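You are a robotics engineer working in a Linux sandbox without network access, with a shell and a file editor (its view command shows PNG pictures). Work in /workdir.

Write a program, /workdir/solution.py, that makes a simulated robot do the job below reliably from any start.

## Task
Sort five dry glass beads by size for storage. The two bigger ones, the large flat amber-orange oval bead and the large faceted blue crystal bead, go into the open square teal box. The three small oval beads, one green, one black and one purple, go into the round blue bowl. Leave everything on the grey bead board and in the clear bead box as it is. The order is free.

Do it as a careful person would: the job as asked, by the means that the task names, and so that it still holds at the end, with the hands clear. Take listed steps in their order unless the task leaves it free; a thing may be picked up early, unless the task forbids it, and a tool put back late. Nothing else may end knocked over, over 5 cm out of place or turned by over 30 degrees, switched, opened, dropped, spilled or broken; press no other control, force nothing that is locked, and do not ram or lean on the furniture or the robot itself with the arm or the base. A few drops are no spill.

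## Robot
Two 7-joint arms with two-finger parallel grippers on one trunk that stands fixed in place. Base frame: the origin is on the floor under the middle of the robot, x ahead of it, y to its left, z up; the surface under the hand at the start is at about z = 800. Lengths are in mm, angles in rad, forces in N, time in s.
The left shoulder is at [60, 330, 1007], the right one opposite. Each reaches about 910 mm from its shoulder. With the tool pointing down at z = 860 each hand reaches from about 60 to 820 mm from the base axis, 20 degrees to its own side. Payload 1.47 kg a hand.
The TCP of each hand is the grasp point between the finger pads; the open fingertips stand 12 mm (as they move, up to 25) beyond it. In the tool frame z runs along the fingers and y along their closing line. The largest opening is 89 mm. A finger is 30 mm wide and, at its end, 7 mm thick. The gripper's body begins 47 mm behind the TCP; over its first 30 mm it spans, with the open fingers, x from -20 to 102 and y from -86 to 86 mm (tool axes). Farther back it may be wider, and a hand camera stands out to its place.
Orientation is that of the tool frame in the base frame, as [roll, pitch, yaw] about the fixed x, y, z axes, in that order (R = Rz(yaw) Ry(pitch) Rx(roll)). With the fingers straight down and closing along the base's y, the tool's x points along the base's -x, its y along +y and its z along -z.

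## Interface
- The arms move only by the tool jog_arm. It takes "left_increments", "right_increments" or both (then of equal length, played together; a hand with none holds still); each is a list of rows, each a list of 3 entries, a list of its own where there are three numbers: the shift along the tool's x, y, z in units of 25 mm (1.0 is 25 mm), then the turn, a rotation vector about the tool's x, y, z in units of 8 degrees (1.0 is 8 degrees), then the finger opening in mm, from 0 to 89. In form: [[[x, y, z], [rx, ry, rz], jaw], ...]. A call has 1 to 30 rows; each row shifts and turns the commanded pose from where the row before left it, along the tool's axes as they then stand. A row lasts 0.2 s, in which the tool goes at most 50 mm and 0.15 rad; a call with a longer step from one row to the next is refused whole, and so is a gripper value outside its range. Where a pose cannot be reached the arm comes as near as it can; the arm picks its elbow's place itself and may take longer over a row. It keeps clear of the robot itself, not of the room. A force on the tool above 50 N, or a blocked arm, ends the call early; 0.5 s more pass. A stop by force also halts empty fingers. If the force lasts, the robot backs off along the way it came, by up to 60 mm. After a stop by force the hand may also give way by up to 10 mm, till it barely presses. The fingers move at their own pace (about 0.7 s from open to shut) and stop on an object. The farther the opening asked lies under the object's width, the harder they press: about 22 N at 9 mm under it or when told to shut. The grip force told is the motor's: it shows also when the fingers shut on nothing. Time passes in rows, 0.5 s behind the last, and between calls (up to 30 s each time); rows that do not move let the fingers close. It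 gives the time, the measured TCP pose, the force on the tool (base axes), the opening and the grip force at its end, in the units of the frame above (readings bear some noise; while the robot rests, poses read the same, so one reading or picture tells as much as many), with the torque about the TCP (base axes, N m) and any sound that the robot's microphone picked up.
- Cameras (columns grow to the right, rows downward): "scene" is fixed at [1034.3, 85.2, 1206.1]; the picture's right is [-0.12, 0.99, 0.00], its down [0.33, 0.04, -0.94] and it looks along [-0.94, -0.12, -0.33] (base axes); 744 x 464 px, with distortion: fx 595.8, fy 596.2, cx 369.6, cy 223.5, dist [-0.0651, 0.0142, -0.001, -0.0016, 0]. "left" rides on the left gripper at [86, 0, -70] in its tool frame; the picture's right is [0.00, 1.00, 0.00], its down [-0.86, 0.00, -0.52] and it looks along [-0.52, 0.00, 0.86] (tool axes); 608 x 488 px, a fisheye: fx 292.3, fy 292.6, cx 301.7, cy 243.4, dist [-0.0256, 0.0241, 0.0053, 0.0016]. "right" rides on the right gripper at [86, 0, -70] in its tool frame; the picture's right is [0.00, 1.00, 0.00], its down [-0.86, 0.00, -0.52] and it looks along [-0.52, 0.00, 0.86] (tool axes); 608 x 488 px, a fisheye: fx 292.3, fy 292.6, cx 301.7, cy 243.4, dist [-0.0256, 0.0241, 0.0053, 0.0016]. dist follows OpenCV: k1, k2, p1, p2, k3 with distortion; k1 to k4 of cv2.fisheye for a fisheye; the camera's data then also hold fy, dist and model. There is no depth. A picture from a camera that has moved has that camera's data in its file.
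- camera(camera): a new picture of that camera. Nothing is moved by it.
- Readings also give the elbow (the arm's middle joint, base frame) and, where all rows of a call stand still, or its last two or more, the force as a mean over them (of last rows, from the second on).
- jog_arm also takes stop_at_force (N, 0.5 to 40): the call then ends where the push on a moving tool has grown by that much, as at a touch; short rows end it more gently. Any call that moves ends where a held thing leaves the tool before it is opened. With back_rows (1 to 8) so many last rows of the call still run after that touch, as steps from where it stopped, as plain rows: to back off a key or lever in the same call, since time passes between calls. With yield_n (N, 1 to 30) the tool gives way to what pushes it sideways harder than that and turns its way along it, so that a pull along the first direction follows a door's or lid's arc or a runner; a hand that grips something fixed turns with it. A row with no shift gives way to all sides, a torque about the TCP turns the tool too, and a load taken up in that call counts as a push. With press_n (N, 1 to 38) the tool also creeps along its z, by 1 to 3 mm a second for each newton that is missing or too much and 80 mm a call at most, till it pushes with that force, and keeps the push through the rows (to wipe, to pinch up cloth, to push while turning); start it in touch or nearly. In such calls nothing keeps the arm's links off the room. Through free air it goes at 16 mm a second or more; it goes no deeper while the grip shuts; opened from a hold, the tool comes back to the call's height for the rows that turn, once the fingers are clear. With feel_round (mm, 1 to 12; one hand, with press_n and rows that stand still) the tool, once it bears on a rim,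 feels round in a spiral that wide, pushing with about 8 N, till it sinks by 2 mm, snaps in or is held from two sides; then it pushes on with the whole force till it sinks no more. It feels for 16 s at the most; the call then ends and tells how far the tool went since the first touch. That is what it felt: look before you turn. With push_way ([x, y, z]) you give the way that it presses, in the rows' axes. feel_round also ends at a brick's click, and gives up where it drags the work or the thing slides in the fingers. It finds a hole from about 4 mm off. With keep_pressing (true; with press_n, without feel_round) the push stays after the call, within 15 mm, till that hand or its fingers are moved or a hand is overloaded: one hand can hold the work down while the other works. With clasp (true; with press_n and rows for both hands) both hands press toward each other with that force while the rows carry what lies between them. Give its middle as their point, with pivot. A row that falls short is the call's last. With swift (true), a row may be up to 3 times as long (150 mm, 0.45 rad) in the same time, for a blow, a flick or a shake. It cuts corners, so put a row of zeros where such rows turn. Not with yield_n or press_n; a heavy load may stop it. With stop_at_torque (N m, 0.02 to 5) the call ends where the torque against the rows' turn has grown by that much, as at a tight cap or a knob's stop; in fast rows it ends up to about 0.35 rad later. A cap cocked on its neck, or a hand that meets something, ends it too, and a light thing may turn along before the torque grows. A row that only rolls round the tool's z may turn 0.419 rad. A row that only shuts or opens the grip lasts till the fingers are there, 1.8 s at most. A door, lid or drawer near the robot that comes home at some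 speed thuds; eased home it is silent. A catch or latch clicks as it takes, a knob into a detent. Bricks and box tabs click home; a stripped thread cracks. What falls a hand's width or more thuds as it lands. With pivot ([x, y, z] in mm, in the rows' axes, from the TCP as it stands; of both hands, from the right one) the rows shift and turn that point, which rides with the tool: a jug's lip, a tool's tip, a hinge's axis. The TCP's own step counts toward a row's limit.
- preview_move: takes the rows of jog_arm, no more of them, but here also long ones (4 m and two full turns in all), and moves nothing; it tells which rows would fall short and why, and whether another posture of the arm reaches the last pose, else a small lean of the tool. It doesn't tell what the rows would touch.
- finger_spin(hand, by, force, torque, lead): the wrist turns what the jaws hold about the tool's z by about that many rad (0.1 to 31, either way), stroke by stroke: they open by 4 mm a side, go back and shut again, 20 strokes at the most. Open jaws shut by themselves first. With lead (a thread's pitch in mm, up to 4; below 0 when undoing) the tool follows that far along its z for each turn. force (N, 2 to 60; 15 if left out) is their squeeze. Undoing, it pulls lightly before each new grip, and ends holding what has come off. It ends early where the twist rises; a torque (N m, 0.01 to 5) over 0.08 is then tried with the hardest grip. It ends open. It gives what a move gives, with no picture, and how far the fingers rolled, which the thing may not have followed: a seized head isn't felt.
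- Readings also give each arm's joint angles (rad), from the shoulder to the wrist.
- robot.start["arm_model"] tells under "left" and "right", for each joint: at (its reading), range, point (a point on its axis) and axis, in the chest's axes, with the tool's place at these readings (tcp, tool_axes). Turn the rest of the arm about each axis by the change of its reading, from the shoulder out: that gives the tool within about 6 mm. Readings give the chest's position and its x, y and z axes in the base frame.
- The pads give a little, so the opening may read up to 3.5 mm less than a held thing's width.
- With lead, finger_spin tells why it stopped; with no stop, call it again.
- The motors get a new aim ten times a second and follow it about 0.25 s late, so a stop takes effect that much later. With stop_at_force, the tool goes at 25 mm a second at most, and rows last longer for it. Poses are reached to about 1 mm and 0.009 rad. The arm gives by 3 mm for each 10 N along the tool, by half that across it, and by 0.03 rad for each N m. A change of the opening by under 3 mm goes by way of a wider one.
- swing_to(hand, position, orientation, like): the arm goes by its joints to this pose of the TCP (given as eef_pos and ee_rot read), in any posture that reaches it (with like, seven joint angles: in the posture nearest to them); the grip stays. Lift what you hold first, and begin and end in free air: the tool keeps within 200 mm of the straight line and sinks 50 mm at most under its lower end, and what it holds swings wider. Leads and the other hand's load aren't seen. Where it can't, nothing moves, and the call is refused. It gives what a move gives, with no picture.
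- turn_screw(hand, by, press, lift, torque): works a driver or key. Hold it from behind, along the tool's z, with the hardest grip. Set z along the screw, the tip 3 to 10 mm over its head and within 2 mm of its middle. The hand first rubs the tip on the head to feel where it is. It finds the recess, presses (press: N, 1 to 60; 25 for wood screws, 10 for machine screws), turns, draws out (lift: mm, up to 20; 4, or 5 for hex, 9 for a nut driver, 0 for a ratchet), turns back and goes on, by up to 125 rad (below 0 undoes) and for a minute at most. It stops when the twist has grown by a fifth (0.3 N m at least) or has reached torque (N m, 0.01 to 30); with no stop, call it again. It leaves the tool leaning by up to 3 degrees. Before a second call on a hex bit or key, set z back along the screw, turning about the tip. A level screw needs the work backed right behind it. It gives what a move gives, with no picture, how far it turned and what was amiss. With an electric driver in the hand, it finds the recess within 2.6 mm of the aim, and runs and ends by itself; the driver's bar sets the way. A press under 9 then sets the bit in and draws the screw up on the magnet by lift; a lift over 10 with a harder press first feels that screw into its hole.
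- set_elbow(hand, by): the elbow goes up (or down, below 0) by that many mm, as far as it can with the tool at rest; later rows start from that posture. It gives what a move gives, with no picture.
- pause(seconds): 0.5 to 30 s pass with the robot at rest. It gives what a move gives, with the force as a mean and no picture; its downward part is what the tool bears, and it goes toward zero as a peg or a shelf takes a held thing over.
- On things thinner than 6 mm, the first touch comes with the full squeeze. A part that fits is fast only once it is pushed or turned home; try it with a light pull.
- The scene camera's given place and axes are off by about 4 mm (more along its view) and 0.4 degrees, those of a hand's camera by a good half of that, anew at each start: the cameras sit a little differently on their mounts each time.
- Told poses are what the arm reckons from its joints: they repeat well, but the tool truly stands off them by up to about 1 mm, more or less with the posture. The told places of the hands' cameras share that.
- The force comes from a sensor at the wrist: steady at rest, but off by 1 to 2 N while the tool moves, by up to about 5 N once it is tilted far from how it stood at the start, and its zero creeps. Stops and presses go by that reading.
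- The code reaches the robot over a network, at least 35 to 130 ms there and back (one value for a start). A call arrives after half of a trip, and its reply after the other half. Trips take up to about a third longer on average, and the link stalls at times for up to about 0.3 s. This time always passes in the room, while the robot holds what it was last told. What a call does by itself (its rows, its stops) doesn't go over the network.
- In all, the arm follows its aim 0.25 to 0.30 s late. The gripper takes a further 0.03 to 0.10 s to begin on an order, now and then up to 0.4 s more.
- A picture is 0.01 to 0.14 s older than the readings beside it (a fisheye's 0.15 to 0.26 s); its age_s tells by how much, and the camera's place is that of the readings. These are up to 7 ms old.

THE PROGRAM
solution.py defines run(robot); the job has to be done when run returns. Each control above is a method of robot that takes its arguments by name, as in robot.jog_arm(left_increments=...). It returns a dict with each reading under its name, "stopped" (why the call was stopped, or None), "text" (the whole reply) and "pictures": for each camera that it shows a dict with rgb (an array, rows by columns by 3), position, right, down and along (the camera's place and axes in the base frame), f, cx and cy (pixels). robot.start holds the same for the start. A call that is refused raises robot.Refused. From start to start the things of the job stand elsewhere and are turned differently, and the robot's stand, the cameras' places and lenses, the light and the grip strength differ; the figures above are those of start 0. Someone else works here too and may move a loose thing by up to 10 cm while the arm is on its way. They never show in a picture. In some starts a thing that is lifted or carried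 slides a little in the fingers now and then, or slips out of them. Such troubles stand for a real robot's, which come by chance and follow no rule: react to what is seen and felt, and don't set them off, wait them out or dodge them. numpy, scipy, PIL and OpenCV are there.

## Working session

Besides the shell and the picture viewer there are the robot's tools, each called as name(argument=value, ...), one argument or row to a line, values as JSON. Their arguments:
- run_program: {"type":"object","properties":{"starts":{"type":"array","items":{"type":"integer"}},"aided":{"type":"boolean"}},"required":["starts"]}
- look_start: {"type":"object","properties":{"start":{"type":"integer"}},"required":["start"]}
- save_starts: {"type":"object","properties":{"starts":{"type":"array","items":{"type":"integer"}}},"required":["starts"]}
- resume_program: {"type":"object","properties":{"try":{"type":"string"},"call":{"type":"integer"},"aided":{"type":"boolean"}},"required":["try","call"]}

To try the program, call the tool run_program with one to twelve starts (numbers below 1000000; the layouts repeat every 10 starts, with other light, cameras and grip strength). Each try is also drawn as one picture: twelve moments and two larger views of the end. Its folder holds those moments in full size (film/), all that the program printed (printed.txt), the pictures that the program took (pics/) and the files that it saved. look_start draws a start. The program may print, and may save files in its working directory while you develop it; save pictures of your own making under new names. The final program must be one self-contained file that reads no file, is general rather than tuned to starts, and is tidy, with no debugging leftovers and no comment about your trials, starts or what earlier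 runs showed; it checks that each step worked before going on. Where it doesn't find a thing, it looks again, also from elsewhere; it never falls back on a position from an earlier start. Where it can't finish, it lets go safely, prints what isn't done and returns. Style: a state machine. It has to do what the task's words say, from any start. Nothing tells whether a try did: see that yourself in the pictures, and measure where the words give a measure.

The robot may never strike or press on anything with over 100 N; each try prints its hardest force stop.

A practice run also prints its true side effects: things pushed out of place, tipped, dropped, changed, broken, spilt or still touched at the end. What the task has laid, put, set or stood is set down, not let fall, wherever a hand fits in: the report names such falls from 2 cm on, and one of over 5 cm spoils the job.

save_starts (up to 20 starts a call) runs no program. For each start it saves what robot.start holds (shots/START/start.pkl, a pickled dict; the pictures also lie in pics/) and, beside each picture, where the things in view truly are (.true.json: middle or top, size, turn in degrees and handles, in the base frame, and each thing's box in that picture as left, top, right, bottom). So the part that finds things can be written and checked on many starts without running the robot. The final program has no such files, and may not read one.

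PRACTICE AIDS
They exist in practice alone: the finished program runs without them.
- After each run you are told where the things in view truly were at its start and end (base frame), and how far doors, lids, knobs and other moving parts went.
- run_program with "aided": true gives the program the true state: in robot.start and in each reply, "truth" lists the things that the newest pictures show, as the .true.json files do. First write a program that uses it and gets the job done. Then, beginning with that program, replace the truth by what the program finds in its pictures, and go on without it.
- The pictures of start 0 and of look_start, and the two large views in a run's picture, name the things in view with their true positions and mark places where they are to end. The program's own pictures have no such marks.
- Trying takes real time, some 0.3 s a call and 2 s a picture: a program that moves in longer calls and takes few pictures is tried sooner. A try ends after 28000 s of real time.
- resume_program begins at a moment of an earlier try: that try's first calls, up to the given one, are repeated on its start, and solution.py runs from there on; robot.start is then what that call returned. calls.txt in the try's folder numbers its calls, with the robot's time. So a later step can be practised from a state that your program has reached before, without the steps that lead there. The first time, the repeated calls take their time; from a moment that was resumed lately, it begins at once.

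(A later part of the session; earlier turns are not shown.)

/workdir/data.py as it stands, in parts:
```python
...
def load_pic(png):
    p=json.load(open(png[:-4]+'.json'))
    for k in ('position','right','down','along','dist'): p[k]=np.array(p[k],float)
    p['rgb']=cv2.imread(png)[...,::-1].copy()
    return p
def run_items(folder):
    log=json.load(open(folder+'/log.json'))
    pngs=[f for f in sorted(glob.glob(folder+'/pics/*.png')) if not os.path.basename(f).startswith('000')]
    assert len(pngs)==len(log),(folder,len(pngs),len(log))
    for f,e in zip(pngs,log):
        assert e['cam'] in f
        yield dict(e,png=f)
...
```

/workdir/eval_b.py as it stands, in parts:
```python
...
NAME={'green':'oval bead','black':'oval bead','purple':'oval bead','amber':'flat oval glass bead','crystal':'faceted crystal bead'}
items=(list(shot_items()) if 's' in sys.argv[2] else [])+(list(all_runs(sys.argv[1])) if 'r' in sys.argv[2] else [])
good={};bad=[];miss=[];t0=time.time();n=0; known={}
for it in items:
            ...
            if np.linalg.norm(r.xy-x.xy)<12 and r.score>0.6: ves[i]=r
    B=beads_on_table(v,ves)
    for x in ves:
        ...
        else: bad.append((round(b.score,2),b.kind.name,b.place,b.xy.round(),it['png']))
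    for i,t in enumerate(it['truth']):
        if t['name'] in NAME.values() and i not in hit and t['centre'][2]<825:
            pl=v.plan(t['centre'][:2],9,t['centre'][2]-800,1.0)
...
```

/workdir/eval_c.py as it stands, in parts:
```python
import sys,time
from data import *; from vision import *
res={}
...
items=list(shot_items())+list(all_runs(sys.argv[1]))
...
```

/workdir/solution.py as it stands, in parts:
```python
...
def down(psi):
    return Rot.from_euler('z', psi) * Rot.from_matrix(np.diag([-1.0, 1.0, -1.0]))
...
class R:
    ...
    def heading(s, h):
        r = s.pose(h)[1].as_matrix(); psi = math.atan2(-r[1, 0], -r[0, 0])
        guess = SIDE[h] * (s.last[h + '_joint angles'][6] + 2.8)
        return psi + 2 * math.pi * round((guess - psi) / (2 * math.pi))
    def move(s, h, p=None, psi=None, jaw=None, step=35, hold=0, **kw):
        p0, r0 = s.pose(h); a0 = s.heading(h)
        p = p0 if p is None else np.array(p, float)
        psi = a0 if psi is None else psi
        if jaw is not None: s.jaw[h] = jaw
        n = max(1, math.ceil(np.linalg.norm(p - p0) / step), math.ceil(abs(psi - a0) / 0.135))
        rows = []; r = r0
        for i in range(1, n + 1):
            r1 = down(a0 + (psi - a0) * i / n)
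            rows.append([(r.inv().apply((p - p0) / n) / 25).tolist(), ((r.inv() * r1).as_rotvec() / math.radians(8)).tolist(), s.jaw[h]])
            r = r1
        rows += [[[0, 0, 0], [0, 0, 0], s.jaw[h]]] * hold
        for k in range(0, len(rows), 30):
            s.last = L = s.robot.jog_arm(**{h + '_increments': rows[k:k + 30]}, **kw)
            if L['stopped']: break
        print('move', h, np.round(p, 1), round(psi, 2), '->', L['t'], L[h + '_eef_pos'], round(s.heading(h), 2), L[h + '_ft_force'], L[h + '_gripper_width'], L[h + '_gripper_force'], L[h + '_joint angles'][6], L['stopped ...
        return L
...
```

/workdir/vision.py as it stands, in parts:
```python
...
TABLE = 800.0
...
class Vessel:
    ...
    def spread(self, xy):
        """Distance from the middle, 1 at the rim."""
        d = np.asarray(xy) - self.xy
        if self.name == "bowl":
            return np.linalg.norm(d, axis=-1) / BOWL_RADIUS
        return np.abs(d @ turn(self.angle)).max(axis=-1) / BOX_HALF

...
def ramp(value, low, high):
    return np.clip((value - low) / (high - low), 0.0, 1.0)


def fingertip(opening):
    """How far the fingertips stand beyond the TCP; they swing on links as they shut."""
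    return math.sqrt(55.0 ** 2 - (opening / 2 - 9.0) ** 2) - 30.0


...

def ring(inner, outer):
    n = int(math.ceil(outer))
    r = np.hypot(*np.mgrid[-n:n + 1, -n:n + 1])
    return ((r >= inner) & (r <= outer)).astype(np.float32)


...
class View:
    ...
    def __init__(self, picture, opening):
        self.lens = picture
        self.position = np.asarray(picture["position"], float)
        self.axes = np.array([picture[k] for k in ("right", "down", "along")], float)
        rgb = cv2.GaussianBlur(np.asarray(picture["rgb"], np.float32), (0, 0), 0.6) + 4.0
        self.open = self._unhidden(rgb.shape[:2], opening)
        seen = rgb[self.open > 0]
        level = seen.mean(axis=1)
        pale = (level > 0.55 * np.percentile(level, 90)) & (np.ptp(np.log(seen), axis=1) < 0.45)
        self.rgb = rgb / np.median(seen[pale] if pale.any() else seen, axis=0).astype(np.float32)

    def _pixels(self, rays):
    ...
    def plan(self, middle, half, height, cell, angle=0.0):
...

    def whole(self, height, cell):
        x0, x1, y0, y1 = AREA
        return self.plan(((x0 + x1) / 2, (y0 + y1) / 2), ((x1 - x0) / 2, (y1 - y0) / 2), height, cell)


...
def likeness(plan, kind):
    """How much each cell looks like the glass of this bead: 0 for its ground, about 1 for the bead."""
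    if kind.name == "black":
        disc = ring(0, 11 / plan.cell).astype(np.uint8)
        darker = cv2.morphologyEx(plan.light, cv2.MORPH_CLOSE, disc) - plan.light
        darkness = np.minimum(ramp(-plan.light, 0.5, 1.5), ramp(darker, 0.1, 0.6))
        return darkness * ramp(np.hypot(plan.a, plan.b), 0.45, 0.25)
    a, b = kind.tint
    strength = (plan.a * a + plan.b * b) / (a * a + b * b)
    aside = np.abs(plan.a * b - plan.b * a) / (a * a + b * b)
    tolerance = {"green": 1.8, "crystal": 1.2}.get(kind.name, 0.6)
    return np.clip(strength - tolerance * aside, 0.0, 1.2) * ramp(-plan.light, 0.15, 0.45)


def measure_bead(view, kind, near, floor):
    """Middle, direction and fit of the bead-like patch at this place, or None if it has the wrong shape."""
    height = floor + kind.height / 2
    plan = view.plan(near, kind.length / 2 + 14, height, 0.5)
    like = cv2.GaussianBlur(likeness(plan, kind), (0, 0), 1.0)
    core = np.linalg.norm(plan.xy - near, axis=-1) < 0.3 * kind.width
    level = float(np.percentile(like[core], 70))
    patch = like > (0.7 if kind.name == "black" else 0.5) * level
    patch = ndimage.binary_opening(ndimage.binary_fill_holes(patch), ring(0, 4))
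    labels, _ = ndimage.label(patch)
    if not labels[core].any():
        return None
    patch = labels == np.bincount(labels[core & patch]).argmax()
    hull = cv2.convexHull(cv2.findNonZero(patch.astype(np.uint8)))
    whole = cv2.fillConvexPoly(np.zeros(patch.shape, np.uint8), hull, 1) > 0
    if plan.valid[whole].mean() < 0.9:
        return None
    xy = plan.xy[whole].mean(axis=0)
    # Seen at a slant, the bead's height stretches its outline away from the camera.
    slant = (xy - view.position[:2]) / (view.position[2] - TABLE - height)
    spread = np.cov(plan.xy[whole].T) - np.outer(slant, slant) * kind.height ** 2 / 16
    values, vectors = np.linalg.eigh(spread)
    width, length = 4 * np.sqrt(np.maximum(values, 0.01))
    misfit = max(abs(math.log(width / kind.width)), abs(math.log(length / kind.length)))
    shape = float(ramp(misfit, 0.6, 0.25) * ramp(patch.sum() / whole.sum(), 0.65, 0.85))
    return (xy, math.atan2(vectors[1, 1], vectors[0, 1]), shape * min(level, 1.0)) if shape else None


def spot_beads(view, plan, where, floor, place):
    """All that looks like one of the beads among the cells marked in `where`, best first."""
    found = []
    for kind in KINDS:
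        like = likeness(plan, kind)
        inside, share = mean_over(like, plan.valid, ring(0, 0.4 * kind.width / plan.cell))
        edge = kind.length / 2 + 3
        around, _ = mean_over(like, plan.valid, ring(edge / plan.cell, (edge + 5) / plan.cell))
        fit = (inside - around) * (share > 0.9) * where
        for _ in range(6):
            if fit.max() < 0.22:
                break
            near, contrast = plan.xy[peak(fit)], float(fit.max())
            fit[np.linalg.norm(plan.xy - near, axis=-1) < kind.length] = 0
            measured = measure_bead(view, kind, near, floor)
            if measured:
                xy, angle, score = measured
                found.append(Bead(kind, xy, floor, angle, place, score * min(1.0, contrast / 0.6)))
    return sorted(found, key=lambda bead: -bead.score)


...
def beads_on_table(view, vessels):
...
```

View /workdir/view/far.png

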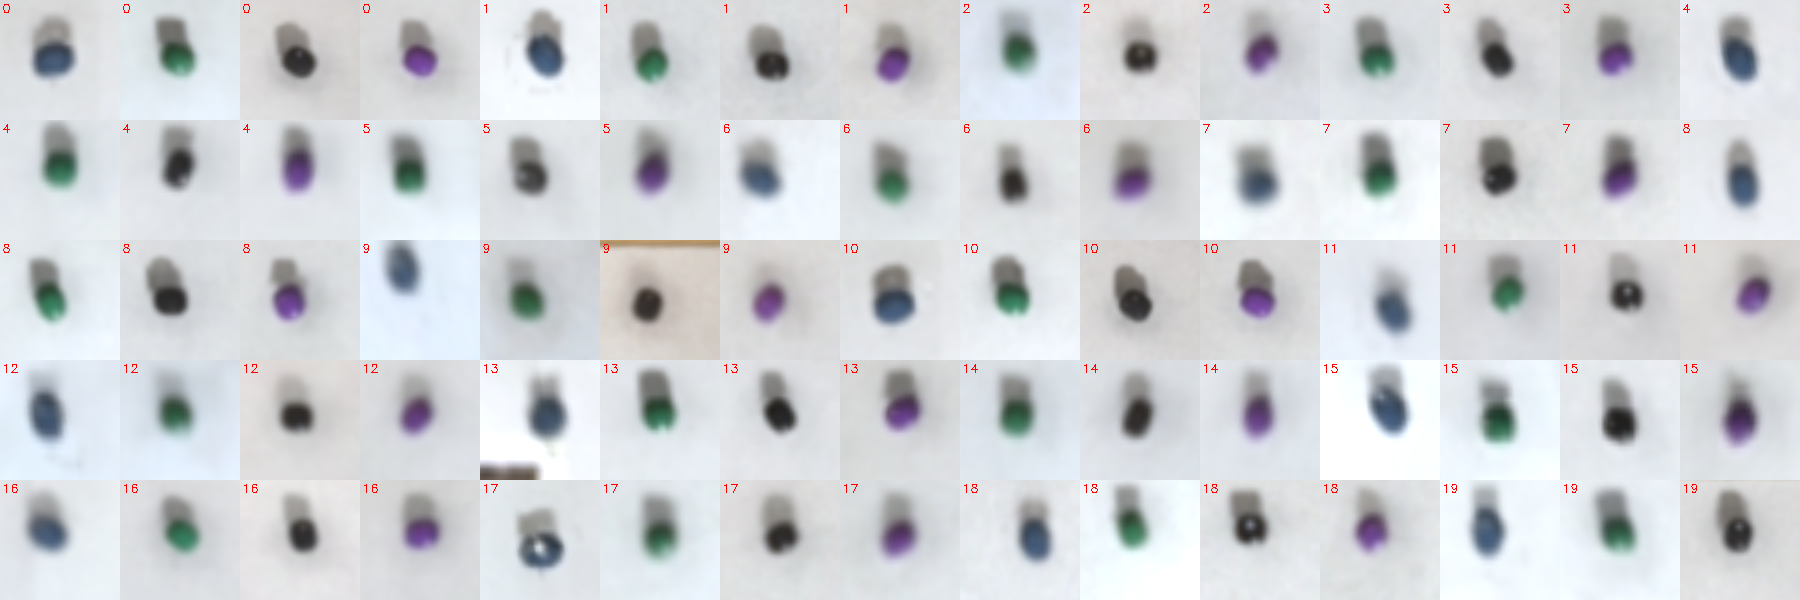

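```bash
cd /workdir; python3 - <<'EOF'
s=open('vision.py').read()
s=s.replace('''        seen = rgb[self.open > 0]
        level = seen.mean(axis=1)
        pale = (level > 0.55 * np.percentile(level, 90)) & (np.ptp(np.log(seen), axis=1) < 0.45)
        self.rgb = rgb / np.median(seen[pale] if pale.any() else seen, axis=0).astype(np.float32)
''','''        self.rgb = rgb / self._table_colour(rgb)

    def _table_colour(self, rgb):
        """The colour that the lit table has, or would have, at each pixel."""
        small, seen = rgb[::4, ::4], self.open[::4, ::4] > 0
        level = small.mean(axis=2)
        bright = seen & (level > 0.6 * np.percentile(level[seen], 90))
        pale = bright & (np.ptp(np.log(small), axis=2) < 0.5)
        overall = np.median(small[pale if pale.any() else bright], axis=0)
        ratio = np.log(small / overall)
        pale = (pale & (np.ptp(ratio, axis=2) < 0.25) & (ratio.mean(axis=2) > -0.3)).astype(np.float32)
        total = cv2.GaussianBlur(small * pale[..., None], (0, 0), 10) + 0.03 * overall
        local = total / (cv2.GaussianBlur(pale, (0, 0), 10) + 0.03)[..., None]
        return cv2.resize(local.astype(np.float32), rgb.shape[1::-1])
''')
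s=s.replace('''    def whole(self, height, cell):''','''    def grain(self, xy):
        """The length on the table that one pixel covers at this place."""
        height = self.position[2] - TABLE
        return (np.sum((xy - self.position[:2]) ** 2, axis=-1) + height ** 2) / (height * self.lens["f"])

    def whole(self, height, cell):''')
s=s.replace('''    misfit = max(abs(math.log(width / kind.width)), abs(math.log(length / kind.length)))
    shape = float(ramp(misfit, 0.6, 0.25) * ramp(patch.sum() / whole.sum(), 0.65, 0.85))
    return (xy, math.atan2(vectors[1, 1], vectors[0, 1]), shape * min(level, 1.0)) if shape else None
''','''    blur = 2.5 * view.grain(xy)
    misfit = max(kind.width - width - blur, kind.length - length - blur, width - kind.width, length - kind.length)
    shape = float(ramp(misfit / kind.width, 0.6, 0.25) * ramp(patch.sum() / whole.sum(), 0.55, 0.8))
    if kind.name == "black":
        distance = np.linalg.norm(plan.xy - xy, axis=-1)
        around = (distance > 10) & (distance < 14)
        DBG.append((xy, np.median(plan.light[patch]), np.median(plan.a[patch]), np.median(plan.b[patch]), np.percentile(plan.light[around],[10,25,50]) - np.median(plan.light[patch]), np.median(plan.a[around]), shape, floor, blur))
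    return (xy, math.atan2(vectors[1, 1], vectors[0, 1]), shape * min(level * (1 + blur / 10), 1.0)) if shape else None
''')
s=s.replace('''        fit = (inside - around) * (share > 0.9) * where
''','''        fit = (inside - around) * (share > 0.9) * where * (1 + view.grain(plan.xy) / 2)
''')
s=s.replace("def ring(inner","DBG=[]\ndef ring(inner")
open('vision.py','w').write(s)
s=open('eval_b.py').read()
s=s.replace("    B=beads_on_table(v,ves)","    DBG.clear(); B=beads_on_table(v,ves)")
s=s.replace("    for i,t in enumerate(it['truth']):\n        if t['name'] in NAME","""    for d in DBG:
        if d[6]>0.5:
            T=[np.linalg.norm(d[0]-t['centre'][:2]) for t in it['truth'] if t['name']=='oval bead']
            D.append((min(T+[99])<8,d[7],d[1],d[2],d[3],*d[4],d[5],d[8]))
    for i,t in enumerate(it['truth']):\n        if t['name'] in NAME""").replace("good={};","D=[];good={};")
s+='''
D=np.array(D); np.save('D.npy',D)
for fl in (0,3.5,7.5):
    for tr in (1,0):
        g=D[(D[:,0]==tr)&(D[:,1]==fl)]
        if len(g): print('floor',fl,'true',tr,len(g),' '.join(n+str(np.percentile(g[:,i],[0,10,50,90,100]).round(2)) for n,i in (('L',2),('a',3),('c10',5),('c25',6),('c50',7))))
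'''
open('eval_b.py','w').write(s)
EOF
python3 eval_b.py 'runs/003*' sr
```

```text
s/pic 1.9858918902666673
('amber', 'box', 'close') 15 score [1. 1. 1.] err [2.9 3.5] ang [1. 2. 3.]
('amber', 'box', 'far') 8 score [1. 1. 1.] err [2.1 3.1] ang [3. 7. 7.]
('amber', 'table', 'close') 10 score [1. 1. 1.] err [2.2 4.8] ang [1. 2. 3.]
('amber', 'table', 'far') 77 score [1. 1. 1.] err [ 3.7 10.3] ang [ 3. 10. 28.]
('black', 'bowl', 'close') 14 score [0.19 0.41 1.  ] err [3.8 8.9] ang [34. 53. 66.]
('black', 'bowl', 'far') 15 score [1. 1. 1.] err [ 4.2 10. ] ang [17. 36. 37.]
('black', 'table', 'close') 15 score [0.77 1.   1.  ] err [3.  4.9] ang [10. 41. 56.]
('black', 'table', 'far') 60 score [0.36 0.76 1.  ] err [3.3 9.5] ang [16. 51. 83.]
('crystal', 'box', 'close') 5 score [1. 1. 1.] err [4.6 6.1] ang [13. 24. 30.]
('crystal', 'box', 'far') 4 score [1. 1. 1.] err [5.  5.3] ang [5. 6. 6.]
('crystal', 'table', 'close') 14 score [1. 1. 1.] err [3.8 6.8] ang [ 4. 24. 38.]
('crystal', 'table', 'far') 89 score [0.   0.21 1.  ] err [ 5.8 14.3] ang [36. 77. 89.]
('green', 'bowl', 'close') 15 score [1. 1. 1.] err [2.3 3.5] ang [17. 54. 69.]
('green', 'bowl', 'far') 16 score [0.96 1.   1.  ] err [4.3 7.1] ang [71. 87. 90.]
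('green', 'table', 'close') 10 score [0.93 0.99 1.  ] err [2.6 3.9] ang [ 4. 24. 38.]
('green', 'table', 'far') 46 score [0.15 0.68 1.  ] err [3.8 7.7] ang [16. 50. 75.]
('purple', 'bowl', 'close') 5 score [0.96 0.98 1.  ] err [2.4 3.3] ang [18. 62. 88.]
('purple', 'bowl', 'far') 11 score [0.97 1.   1.  ] err [3.2 6.3] ang [15. 89. 90.]
('purple', 'table', 'close') 12 score [1. 1. 1.] err [2.8 4. ] ang [ 3. 14. 20.]
('purple', 'table', 'far') 68 score [0.33 1.   1.  ] err [3.7 9.4] ang [17. 55. 88.]
false 689 over .3: 395
   1.0 black table [ 538. -365.] shots/0/pics/000_left.png
   1.0 black box [453.  99.] shots/0/pics/000_right.png
   1.0 black table [ 541. -320.] shots/1/pics/000_left.png
   1.0 black table [ 652. -339.] shots/1/pics/000_left.png
   1.0 black box [308. 269.] shots/1/pics/000_left.png
   1.0 black box [295. 175.] shots/1/pics/000_left.png
   1.0 black table [575. 242.] shots/3/pics/000_right.png
   1.0 black box [388.  48.] shots/3/pics/000_right.png
   1.0 black table [ 593. -420.] shots/4/pics/000_left.png
   1.0 black box [377. 119.] shots/4/pics/000_right.png
   1.0 black box [289.  -7.] shots/6/pics/000_right.png
   1.0 black bowl [457.  68.] shots/6/pics/000_right.png
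   1.0 black box [550.  30.] shots/7/pics/000_left.png
   1.0 black table [505. 294.] shots/7/pics/000_right.png
miss 9
   start oval b [374.0, -215.0, 805.0] 0.8 shots/6/pics/000_left.png
   start oval b [383.0, -170.0, 805.0] 0.81 shots/7/pics/000_left.png
   survey2 oval b [460.0, 48.0, 812.0] 0.64 runs/003_start2/pics/109_left.png
   hover860 oval b [418.0, -127.0, 805.0] 0.87 runs/003_start3/pics/012_right.png
   over oval b [527.0, 24.0, 812.0] 0.53 runs/003_start3/pics/071_right.png
   after oval b [525.0, 24.0, 812.0] 0.46 runs/003_start3/pics/078_right.png
   after oval b [535.0, 21.0, 819.0] 0.52 runs/003_start3/pics/078_right.png
   after oval b [525.0, -5.0, 812.0] 0.45 runs/003_start4/pics/074_right.png
   after oval b [572.0, -43.0, 812.0] 0.51 runs/003_start5/pics/053_right.png
floor 0 true 1 72 L[-1.71 -1.57 -1.46 -1.39 -1.09] a[-0.14 -0.08 -0.04 -0.01  0.12] c10[0.44 0.87 1.06 1.26 1.36] c25[0.79 1.1  1.31 1.47 1.64] c50[0.9  1.26 1.39 1.51 1.67]
floor 0 true 0 141 L[-2.08 -1.67 -1.19 -0.92 -0.74] a[-0.31 -0.23 -0.05  0.14  0.17] c10[-0.28  0.01  0.15  0.61  0.75] c25[-0.02  0.15  0.37  0.76  0.94] c50[0.13 0.32 0.73 0.93 1.14]
floor 3.5 true 0 189 L[-1.76 -1.5  -1.26 -1.   -0.76] a[-0.15 -0.09 -0.05  0.01  0.06] c10[-0.32 -0.08  0.16  0.33  0.64] c25[-0.13  0.09  0.23  0.44  0.75] c50[0.01 0.2  0.34 0.66 0.97]
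floor 7.5 true 1 27 L[-1.79 -1.74 -1.62 -1.52 -1.46] a[0.05 0.07 0.14 0.19 0.23] c10[-0.39 -0.16  0.18  0.42  0.49] c25[-0.08  0.11  0.39  0.56  0.62] c50[0.23 0.35 0.64 0.88 0.98]
floor 7.5 true 0 53 L[-1.75 -1.53 -1.27 -1.   -0.88] a[-0.06  0.13  0.23  0.28  0.34] c10[-0.54 -0.28 -0.03  0.18  0.36] c25[-0.23 -0.05  0.09  0.39  0.68] c50[0.05 0.13 0.23 0.75 0.85]
```

```bash
cd /workdir; cat > core.py <<'EOF'
"""Sorts five glass beads by size: the two big ones into the teal box, the three small ones into the blue bowl.

A state machine (Sorter) works through the beads one by one. All places come from the hand cameras,
whose pictures are laid flat on level planes; heights are confirmed by a light touch.
Lengths are in mm and angles in rad. A height is taken from the table top, a z from the floor.
"""
import math
from collections import Counter
from dataclasses import dataclass
from enum import Enum, auto

import cv2
import numpy as np
from scipy import ndimage
from scipy.spatial.transform import Rotation

TABLE = 800.0
AREA_MIDDLE, AREA_HALF = np.array([480.0, 0.0]), np.array([320.0, 560.0])  # what is searched
BOWL_RADIUS, BOX_HALF = 49.5, 39.5
RIM = {"bowl": 41.0, "box": 32.0}
FLOOR = {"table": 0.0, "bowl": 7.0, "box": 3.5}

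CAMERA_MOUNT = np.array([86.0, 0.0, -70.0])
CAMERA_AXES = np.array([[0.0, 1.0, 0.0], [-0.855, 0.0, -0.518], [-0.518, 0.0, 0.855]])
OPEN = 89.0
SURVEY_Z, SEARCH_Z, HOVER_Z, CARRY_Z = 1020.0, 940.0, 900.0, 874.0
TOUCH_FORCE = 2.5
MAX_TRIES = 8


# ---------------------------------------------------------------- things and geometry

@dataclass(frozen=True)
class Kind:
    """A bead: the size of its glass, the radius of all of it, and its tint (log G/R, log B/G)."""
    name: str
    goal: str
    length: float
    width: float
    height: float
    radius: float
    tint: tuple


KINDS = (
    Kind("green", "bowl", 14, 12, 10, 7, (0.68, -0.25)),
    Kind("black", "bowl", 14, 12, 10, 7, (0.0, 0.0)),
    Kind("purple", "bowl", 14, 12, 10, 7, (-0.42, 0.70)),
    Kind("amber", "box", 27, 21, 9, 13, (-0.73, -0.53)),
    Kind("crystal", "box", 15, 12, 12, 19, (0.27, 0.27)),  # a wire hoop stands out from it
)


@dataclass
class Bead:
    kind: Kind
    xy: np.ndarray
    angle: float
    place: str
    score: float


@dataclass
class Vessel:
    name: str
    xy: np.ndarray
    angle: float
    score: float

    def spread(self, xy):
        """Distance from the middle, 1 at the rim."""
        if self.name == "bowl":
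            return distance(xy, self.xy) / BOWL_RADIUS
        return np.abs((xy - self.xy) @ turn(self.angle)).max(axis=-1) / BOX_HALF

    def relief(self, xy):
        """Height of the vessel's surface, 0 beside it."""
        spread, floor, rim = self.spread(xy), FLOOR[self.name], RIM[self.name]
        wall = np.minimum(spread / 0.95, 1.0) ** 4.5 if self.name == "bowl" else spread > 0.95
        return np.where(spread < 1.02, floor + (rim - floor) * wall, 0.0)


def turn(angle):
    c, s = math.cos(angle), math.sin(angle)
    return np.array([[c, -s], [s, c]])


def ahead(heading):
    return turn(heading)[:, 0]


def distance(a, b):
    return np.linalg.norm(np.subtract(a, b), axis=-1)


def ramp(value, zero, one):
    return np.clip((value - zero) / (one - zero), 0.0, 1.0)


def lattice(half, cell):
    return np.stack(np.meshgrid(*[np.arange(-h, h + cell / 2, cell) for h in half], indexing="ij"), -1)


def fingertip(opening):
    """How far the fingertips stand beyond the TCP; they swing on links as they shut."""
    return math.sqrt(55.0 ** 2 - (opening / 2 - 9.0) ** 2) - 30.0


def finger_underside(opening, margin):
    """Points under both fingers, along and across the hand, and their heights over the fingertips."""
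    points = lattice((15 + margin, opening / 2 + 26 + margin), 2.0).reshape(-1, 2)
    outward = np.abs(points[:, 1]) - opening / 2 - margin
    return points, np.select([outward <= 7, outward <= 16], [0.0, 8.0], 20.0 + 0.8 * outward)


# ---------------------------------------------------------------- pictures

def ring(inner, outer):
    n = math.ceil(outer)
    radius = np.hypot(*np.mgrid[-n:n + 1, -n:n + 1])
    return ((radius >= inner) & (radius <= outer)).astype(np.uint8)


def peak(values):
    return np.unravel_index(np.argmax(values), values.shape)


def mean_over(values, valid, kernel):
    """Mean of the valid values under a sliding kernel, and the share of the kernel that is valid."""
    kernel = kernel.astype(np.float32) / kernel.sum()
    share, total = (cv2.filter2D(m.astype(np.float32), -1, kernel, borderType=cv2.BORDER_CONSTANT)
                    for m in (valid, values * valid))
    return total / np.maximum(share, 0.05), share


@dataclass
class Plan:
    """A picture laid flat on a level plane: tints a and b, log brightness, and the place of each cell."""
    a: np.ndarray
    b: np.ndarray
    light: np.ndarray
    valid: np.ndarray
    xy: np.ndarray
    cell: float


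class View:
    """A picture of a hand's fisheye camera, with its colours taken relative to the pale table."""

    def __init__(self, picture, opening, mount_error):
        self.lens = picture
        self.mount_error = mount_error
        axes = np.array([picture[key] for key in ("right", "down", "along")], float)
        self.position = np.asarray(picture["position"], float) + mount_error[:3] @ axes
        self.axes = Rotation.from_rotvec(mount_error[3:] @ axes).apply(axes)
        self.altitude = self.position[2] - TABLE
        rgb = cv2.GaussianBlur(np.asarray(picture["rgb"], np.float32), (0, 0), 0.6) + 4.0
        self.unhidden = self._unhidden(rgb.shape[:2], opening)
        self.rgb = rgb / self._table_colour(rgb)

    def _pixels(self, rays):
        x, y, z = np.moveaxis(rays, -1, 0)
        radius = np.hypot(x, y) + 1e-9
        theta = np.arctan2(radius, z)
        k, t2 = self.lens["dist"], theta ** 2
        scale = theta * (1 + t2 * (k[0] + t2 * (k[1] + t2 * (k[2] + t2 * k[3])))) / radius
        return self.lens["cx"] + self.lens["f"] * scale * x, self.lens["cy"] + self.lens["fy"] * scale * y

    def _unhidden(self, shape, opening):
        """The pixels that are neither behind the hand's own gripper nor outside the lens."""
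        rows, cols = np.indices(shape)
        mask = (np.hypot(cols - self.lens["cx"], rows - self.lens["cy"]) < 1.06 * self.lens["f"]).astype(np.uint8)
        pad, tip = opening / 2, fingertip(opening)
        blocks = [((-40, 40), (-70, 70), (-60, -41))]
        for side in (-1, 1):
            blocks.append(((-18, 18), (side * (pad - 3), side * (pad + 15)), (tip - 45, tip + 2)))
            blocks.append(((-18, 18), (side * (pad - 4), side * (pad + 48)), (-60, tip - 36)))
        if opening < 29:
            blocks.append(((-18, 18), (-pad, pad), (-60, tip + 2)))
        for block in blocks:
            points = np.stack(np.meshgrid(*[np.linspace(*span, 6) for span in block]), -1).reshape(-1, 3)
            outline = np.stack(self._pixels((points - CAMERA_MOUNT) @ CAMERA_AXES.T), -1).astype(np.int32)
            cv2.fillConvexPoly(mask, cv2.convexHull(outline), 0)
        return mask

    def _table_colour(self, rgb):
        """The colour that the lit table has, or would have, at each pixel."""
        small, seen = rgb[::4, ::4], self.unhidden[::4, ::4] > 0
        level = small.mean(axis=2)
        bright = seen & (level > 0.6 * np.percentile(level[seen], 90))
        pale = bright & (np.ptp(np.log(small), axis=2) < 0.5)
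        overall = np.median(small[pale if pale.any() else bright], axis=0)
        ratio = np.log(small / overall)
        pale = (pale & (np.ptp(ratio, axis=2) < 0.25) & (ratio.mean(axis=2) > -0.3)).astype(np.float32)
        total = cv2.GaussianBlur(small * pale[..., None], (0, 0), 10) + 0.03 * overall
        local = total / (cv2.GaussianBlur(pale, (0, 0), 10) + 0.03)[..., None]
        return cv2.resize(local.astype(np.float32), rgb.shape[1::-1])

    def slant(self, xy, height=0.0):
        """How far the line of sight to these places runs sideways for each mm that it sinks."""
        return (xy - self.position[:2]) / (self.altitude - height)

    def grain(self, xy):
        """The length on the table that one pixel covers at these places."""
        return self.altitude * (1 + np.sum(self.slant(xy) ** 2, axis=-1)) / self.lens["f"]

    def plan(self, middle, half, height, cell, angle=0.0):
        xy = lattice(np.broadcast_to(half, 2), cell) @ turn(angle).T + middle
        rays = np.dstack([xy - self.position[:2], np.full(xy.shape[:2], height - self.altitude)])
        u, v = (p.astype(np.float32) for p in self._pixels(rays @ self.axes.T))
        rgb = cv2.remap(self.rgb, u, v, cv2.INTER_LINEAR, borderMode=cv2.BORDER_REPLICATE)
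        red, green, blue = np.moveaxis(np.log(rgb), -1, 0)
        valid = (cv2.remap(self.unhidden, u, v, cv2.INTER_NEAREST) > 0) & (self.grain(xy) < 3.2)
        return Plan(green - red, blue - green, (red + green + blue) / 3, valid, xy, cell)

    def overview(self, height, cell):
        """A plan of as much of the searched area as this view can show."""
        low = np.maximum(self.position[:2] - 2 * self.altitude, AREA_MIDDLE - AREA_HALF)
        high = np.minimum(self.position[:2] + 2 * self.altitude, AREA_MIDDLE + AREA_HALF)
        return self.plan((low + high) / 2, np.maximum((high - low) / 2, 60), height, cell)

    def covered(self, xy, height, vessel):
        """Which of these places lie behind the vessel."""
        foot = 0.75 if vessel.name == "bowl" else 1.0
        slant = self.slant(xy, height)
        return np.any([vessel.spread(xy - slant * (RIM[vessel.name] * k - height)) < 0.03 + foot + (1 - foot) * k
                       for k in (0.2, 0.6, 1.0)], axis=0)


# ---------------------------------------------------------------- finding the vessels

def find_bowl(view):
    """In the plane of its rim the bowl is a light blue disc."""
    def blue(plan):
        return ramp(plan.a, 0.06, 0.18) * ramp(plan.a, 0.62, 0.48) * ramp(plan.b - 0.45 * plan.a, 0.12, 0.04)

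    plan = view.overview(RIM["bowl"], 2.0)
    inside, share = mean_over(blue(plan), plan.valid, ring(0, BOWL_RADIUS / 2))
    around, _ = mean_over(blue(plan), plan.valid, ring(BOWL_RADIUS / 2 + 1, BOWL_RADIUS / 2 + 6))
    rough = (inside - around) * (share > 0.4)
    middle = plan.xy[peak(rough)]

    plan = view.plan(middle, 72, RIM["bowl"], 1.0)
    inside, share = mean_over(blue(plan), plan.valid, ring(BOWL_RADIUS - 5, BOWL_RADIUS))
    around, _ = mean_over(blue(plan), plan.valid, ring(BOWL_RADIUS, BOWL_RADIUS + 5))
    fine = (inside - around) * (distance(plan.xy, middle) < 15)
    score = min(rough.max(), 1.3 * fine.max()) * ramp(share[peak(fine)], 0.3, 0.6)
    return Vessel("bowl", plan.xy[peak(fine)], 0.0, float(score))


def fit_box(view, middle, reach, angle, cell):
    """The best square of edges, teal outside and white inside, with this angle near this place."""
    plan = view.plan(middle, reach + BOX_HALF + 8, RIM["box"], cell, angle)
    half, near, far = (round(d / cell) for d in (BOX_HALF, 1.5, 4.0))
    tint = np.clip(plan.a, 0.0, 0.35)
    valid = cv2.erode(plan.valid.astype(np.uint8), np.ones((2 * far + 1, 2 * far + 1), np.uint8))
    total, shown, weakest = 0.0, 0.0, 0.4
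    for axis in (0, 1):
        line = np.expand_dims(np.ones(2 * half - 3), axis)
        step = np.maximum(*[np.abs(np.roll(plan.light, k, axis) - plan.light) for k in (near, -near)])
        for out in (1, -1):
            rim = np.maximum(tint, np.roll(tint, -out * near, axis)) - np.roll(tint, out * near, axis)
            response = 0.6 * ramp(step, 0.03, 0.3) + np.clip(rim / 0.2, -1, 1) - np.roll(tint, out * far, axis) / 0.35
            side, share = (np.roll(m, -out * half, axis) for m in mean_over(response, valid, line))
            total, shown = total + side * share, shown + share
            weakest = np.minimum(weakest, np.where(share > 0.4, side, 1.0))
    fit = (total / np.maximum(shown, 2.6) + 0.5 * weakest) * ramp(shown, 1.6, 2.4)
    fit[np.abs((plan.xy - middle) @ turn(angle)).max(axis=-1) > reach] = -1
    return Vessel("box", plan.xy[peak(fit)], angle, float(fit.max()))


def find_box(view):
    """Fits the box's rim wherever some teal shows."""
    plan = view.overview(RIM["box"], 2.0)
    teal = ramp(plan.a, 0.25, 0.45) * ramp(np.abs(plan.b), 0.2, 0.1) * ramp(plan.b - 0.2 * plan.a, 0.04, -0.02)
    amount = cv2.filter2D((teal * plan.valid).astype(np.float32), -1, ring(0, 25).astype(np.float32))
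    best = Vessel("box", AREA_MIDDLE, 0.0, 0.0)
    for _ in range(3):
        if amount.max() < 3:
            break
        middle = plan.xy[peak(amount)]
        amount[distance(plan.xy, middle) < 110] = 0
        rough = max((fit_box(view, middle, 85, angle, 1.5) for angle in np.radians(range(0, 90, 4))),
                    key=lambda box: box.score)
        fine = [fit_box(view, rough.xy, 6, rough.angle + d, 0.75) for d in np.radians(range(-4, 5))]
        best = max(fine + [best], key=lambda box: box.score)
    return best


# ---------------------------------------------------------------- finding the beads

def bare_table(plan):
    """The large, smooth and pale stretches of a plan, with holes of a bead's size filled."""
    light = cv2.GaussianBlur(plan.light, (0, 0), 1.0 / plan.cell)
    slope = np.hypot(*np.gradient(light, plan.cell))
    plain = plan.valid & (light > -0.5) & (np.hypot(plan.a, plan.b) < 0.2) & (slope < 0.035)
    plain = cv2.morphologyEx(plain.astype(np.uint8), cv2.MORPH_OPEN, ring(0, 3 / plan.cell))

    def patches_over(mask, area):
        labels, _ = ndimage.label(mask)
        return (np.bincount(labels.ravel()) * plan.cell ** 2 > area)[labels] & (labels > 0)

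    return ~patches_over(~patches_over(plain, 9000), 1500)


def likeness(plan, kind):
    """How much each cell looks like the glass of this bead: 0 for its ground, about 1 for the bead."""
    if kind.name == "black":
        darker = cv2.morphologyEx(plan.light, cv2.MORPH_CLOSE, ring(0, 11 / plan.cell)) - plan.light
        darkness = np.minimum(ramp(-plan.light, 0.7, 1.7), ramp(darker, 0.0, 0.5))
        return 1.2 * darkness * ramp(np.hypot(plan.a, plan.b), 0.45, 0.2)
    a, b = kind.tint
    strength = (plan.a * a + plan.b * b) / (a * a + b * b)
    aside = np.abs(plan.a * b - plan.b * a) / (a * a + b * b)
    strictness = {"green": 1.8, "crystal": 1.2}.get(kind.name, 0.6)
    return np.clip(strength - strictness * aside, 0.0, 1.2) * ramp(-plan.light, 0.15, 0.45)


def blackness(plan, patch, xy, place):
    """Tells a black bead from a shadow or a dark corner: it is darker than what lies all round it."""
    light = np.median(plan.light[patch])
    around = np.abs(distance(plan.xy, xy) - 12) < 2
    least, usual = np.percentile(plan.light[around], (20, 50)) - light
    if place == "bowl":
        return ramp(-light, 1.25, 1.55) * ramp(usual, 0.1, 0.35) * ramp(np.median(plan.a[patch]), 0.32, 0.2)
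    return ramp(-light, 0.95, 1.3) * ramp(least, 0.25, 0.65)


def measure_bead(view, kind, near, place):
    """Measures the patch of this bead's colour at a place; the score falls where its shape is wrong."""
    height = FLOOR[place] + kind.height / 2
    plan = view.plan(near, kind.length / 2 + 14, height, 0.5)
    like = cv2.GaussianBlur(likeness(plan, kind), (0, 0), 1.0)
    core = distance(plan.xy, near) < 0.3 * kind.width
    level = np.percentile(like[core], 70)
    patch = like > (0.6 if kind.name == "black" else 0.5) * level
    labels, _ = ndimage.label(ndimage.binary_opening(ndimage.binary_fill_holes(patch), ring(0, 3)))
    if not labels[core].any():
        return Bead(kind, near, 0.0, place, 0.0)
    patch = labels == np.bincount(labels[core & (labels > 0)]).argmax()
    hull = cv2.convexHull(cv2.findNonZero(patch.astype(np.uint8)))
    whole = cv2.fillConvexPoly(np.zeros(patch.shape, np.uint8), hull, 1) > 0
    xy = plan.xy[whole].mean(axis=0)

    # Seen at a slant the bead's height stretches its outline, and blur shrinks it.
    slant, blur = view.slant(xy, height), 2.5 * view.grain(xy)
    values, vectors = np.linalg.eigh(np.cov(plan.xy[whole].T) - np.outer(slant, slant) * kind.height ** 2 / 16)
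    width, length = 4 * np.sqrt(np.maximum(values, 0.01))
    misfit = max(kind.width - width - blur, kind.length - length - blur, width - kind.width, length - kind.length)
    score = min(level * (1 + blur / 10), 1.0) * ramp(misfit / kind.width, 0.7, 0.3)
    score *= ramp(patch.sum() / whole.sum(), 0.5, 0.75) * (plan.valid[whole].mean() > 0.9)
    if kind.name == "black":
        score *= blackness(plan, patch, xy, place)
    return Bead(kind, xy, math.atan2(vectors[1, 1], vectors[0, 1]), place, float(score))


def spot_beads(view, plan, where, place):
    """All that looks like one of the beads among the cells marked in `where`."""
    found = []
    for kind in sorted(KINDS, key=lambda kind: kind.name == "black"):
        like = likeness(plan, kind)
        edge = kind.length / 2 + 3
        inside, share = mean_over(like, plan.valid, ring(0, 0.4 * kind.width / plan.cell))
        around, _ = mean_over(like, plan.valid, ring(edge / plan.cell, (edge + 5) / plan.cell))
        contrast = (inside - around) * (share > 0.9) * where * (1 + view.grain(plan.xy) / 2)
        for _ in range(8):
            if contrast.max() < 0.25:
                break
            near = plan.xy[peak(contrast)]
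            bead = measure_bead(view, kind, near, place)
            bead.score *= min(1.0, float(contrast.max()) / 0.6)
            contrast[distance(plan.xy, near) < kind.width] = 0
            if bead.score > 0.4 and all(distance(bead.xy, other.xy) > 7 for other in found):
                found.append(bead)
    return found


def beads_in(view, vessel):
    height = FLOOR[vessel.name] + 5
    plan = view.plan(vessel.xy, 70, height, 1.0)
    at_rim = plan.xy - view.slant(plan.xy, height) * (RIM[vessel.name] - height)
    where = (vessel.relief(plan.xy) < 18) & (vessel.spread(plan.xy) < 0.92) & (vessel.spread(at_rim) < 0.95)
    return spot_beads(view, plan, where, vessel.name)


def beads_on_table(view, vessels, ground):
    """Only what lies on bare table or in a vessel's shade counts, never what is on a board or tray."""
    plan = view.overview(5.0, 1.0)
    where = ground.share_around(plan.xy) > 0.55
    for vessel in vessels:
        where |= (vessel.spread(plan.xy) < 1.9) & (ground.share_around(plan.xy) > 0.02)
    for vessel in vessels:
        where &= ~view.covered(plan.xy, 5.0, vessel)
    return spot_beads(view, plan, where, "table")


class Ground:
    """A map of where any picture so far has shown bare table."""
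    CELL = 2.0

    def __init__(self):
        self.bare = np.zeros(lattice(AREA_HALF, self.CELL).shape[:2], bool)
        self.around = np.zeros(self.bare.shape)

    def add(self, view):
        self.bare |= bare_table(view.plan(AREA_MIDDLE, AREA_HALF, 0.0, self.CELL))
        self.around = mean_over(self.bare, np.ones(self.bare.shape), ring(0, 24 / self.CELL))[0]

    def _at(self, values, xy):
        index = np.round((xy - AREA_MIDDLE + AREA_HALF) / self.CELL).astype(int)
        return values[tuple(np.moveaxis(np.clip(index, 0, np.subtract(values.shape, 1)), -1, 0))]

    def is_bare(self, xy):
        return self._at(self.bare, xy)

    def share_around(self, xy):
        return self._at(self.around, xy)


class MountErrors:
    """Estimates how each hand camera sits on its mount from things that were seen from several poses."""
    PRIOR = np.tile([2.5, 2.5, 4.0, 0.005, 0.005, 0.005], 2)
    SLOT = {"left": slice(0, 6), "right": slice(6, 12)}

    def __init__(self):
        self.errors = np.zeros(12)
        self.tracks = []
        self.current = {}

    def of(self, hand):
        return self.errors[self.SLOT[hand]].copy()

    def forget(self, name):
        self.current.pop(name, None)

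    def add(self, hand, view, name, xy, height):
        ray = np.append(xy - view.position[:2], height - view.altitude)
        onto_plane = np.column_stack([np.eye(2), view.slant(xy, height)])
        effect = np.zeros((2, 12))
        effect[:, self.SLOT[hand]] = onto_plane @ np.vstack([view.axes, np.cross(view.axes, ray)]).T
        raw = xy - effect[:, self.SLOT[hand]] @ view.mount_error
        track = self.current.get(name)
        if not track or distance(raw + effect @ self.errors, track[-1][0] + track[-1][1] @ self.errors) > 14:
            track = self.current[name] = []
            self.tracks.append(track)
        track.append((raw, effect, 0.7 + view.grain(xy)))

    def solve(self):
        tracks = [[np.array(column) for column in zip(*track)] for track in self.tracks if len(track) > 1]
        for _ in range(4):
            normal, pull = np.diag(self.PRIOR ** -2), np.zeros(12)
            for raw, effect, noise in tracks:
                places = raw + effect @ self.errors
                weight = 1 / (noise ** 2 + distance(places, np.median(places, axis=0)) ** 2 / 2)
                raw, effect = (m - np.average(m, axis=0, weights=weight) for m in (raw, effect))
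                normal += np.einsum("n,nki,nkj->ij", weight, effect, effect)
                pull -= np.einsum("n,nki,nk->i", weight, effect, raw)
            self.errors = np.linalg.solve(normal, pull)


class World:
    """What is known of the table. `fresh` names the things that the newest picture showed."""

    def __init__(self):
        self.vessels, self.beads, self.fresh = {}, {}, set()
        self.ground = Ground()
        self.mounts = MountErrors()

    def take_in(self, hand, picture, opening, wanted):
        """Brings the vessels and the wanted kinds of beads up to date from a picture."""
        view = View(picture, opening, self.mounts.of(hand))
        self.fresh = set()
        self.ground.add(view)
        for vessel in (find_bowl(view), find_box(view)):
            if vessel.score > 0.55:
                self._note_vessel(vessel)
                self.mounts.add(hand, view, vessel.name, vessel.xy, RIM[vessel.name])
        seen = beads_on_table(view, self.vessels.values(), self.ground)
        for vessel in self.vessels.values():
            if vessel.name in self.fresh and view.grain(vessel.xy) < 1.6:
                seen += beads_in(view, vessel)
        for kind in KINDS:
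            bead = self._pick(kind, [b for b in seen if b.kind is kind], kind in wanted)
            if bead:
                self.beads[kind.name] = bead
                self.fresh.add(kind.name)
                if bead.place == "table":
                    self.mounts.add(hand, view, kind.name, bead.xy, kind.height / 2)
        self.mounts.solve()

    def _note_vessel(self, vessel):
        before = self.vessels.get(vessel.name)
        for bead in self.beads.values():
            if before and bead.place == vessel.name:
                bead.xy = bead.xy + vessel.xy - before.xy
        self.vessels[vessel.name] = vessel
        self.fresh.add(vessel.name)

    def _pick(self, kind, candidates, wanted):
        """A bead is taken to be where it was; it is accepted elsewhere only if it is being looked for."""
        before = self.beads.get(kind.name)
        if before:
            reach = 15 if before.place == "table" else 60
            same = [b for b in candidates if b.place == before.place and distance(b.xy, before.xy) < reach]
            if same:
                return max(same, key=lambda b: b.score - distance(b.xy, before.xy) / 100)
        sure = [b for b in candidates if wanted and b.score > 0.55]
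        return max(sure, key=lambda b: b.score + 0.2 * (b.place == "table"), default=None)

    def forget(self, name):
        self.beads.pop(name, None)
        self.mounts.forget(name)

    def relief(self, xy, without):
        """Height of whatever stands at these places, leaving out one kind of bead."""
        height = np.zeros(xy.shape[:-1])
        for vessel in self.vessels.values():
            height = np.maximum(height, vessel.relief(xy))
        for bead in self.beads.values():
            if bead.kind is not without:
                top = FLOOR[bead.place] + bead.kind.height + 1
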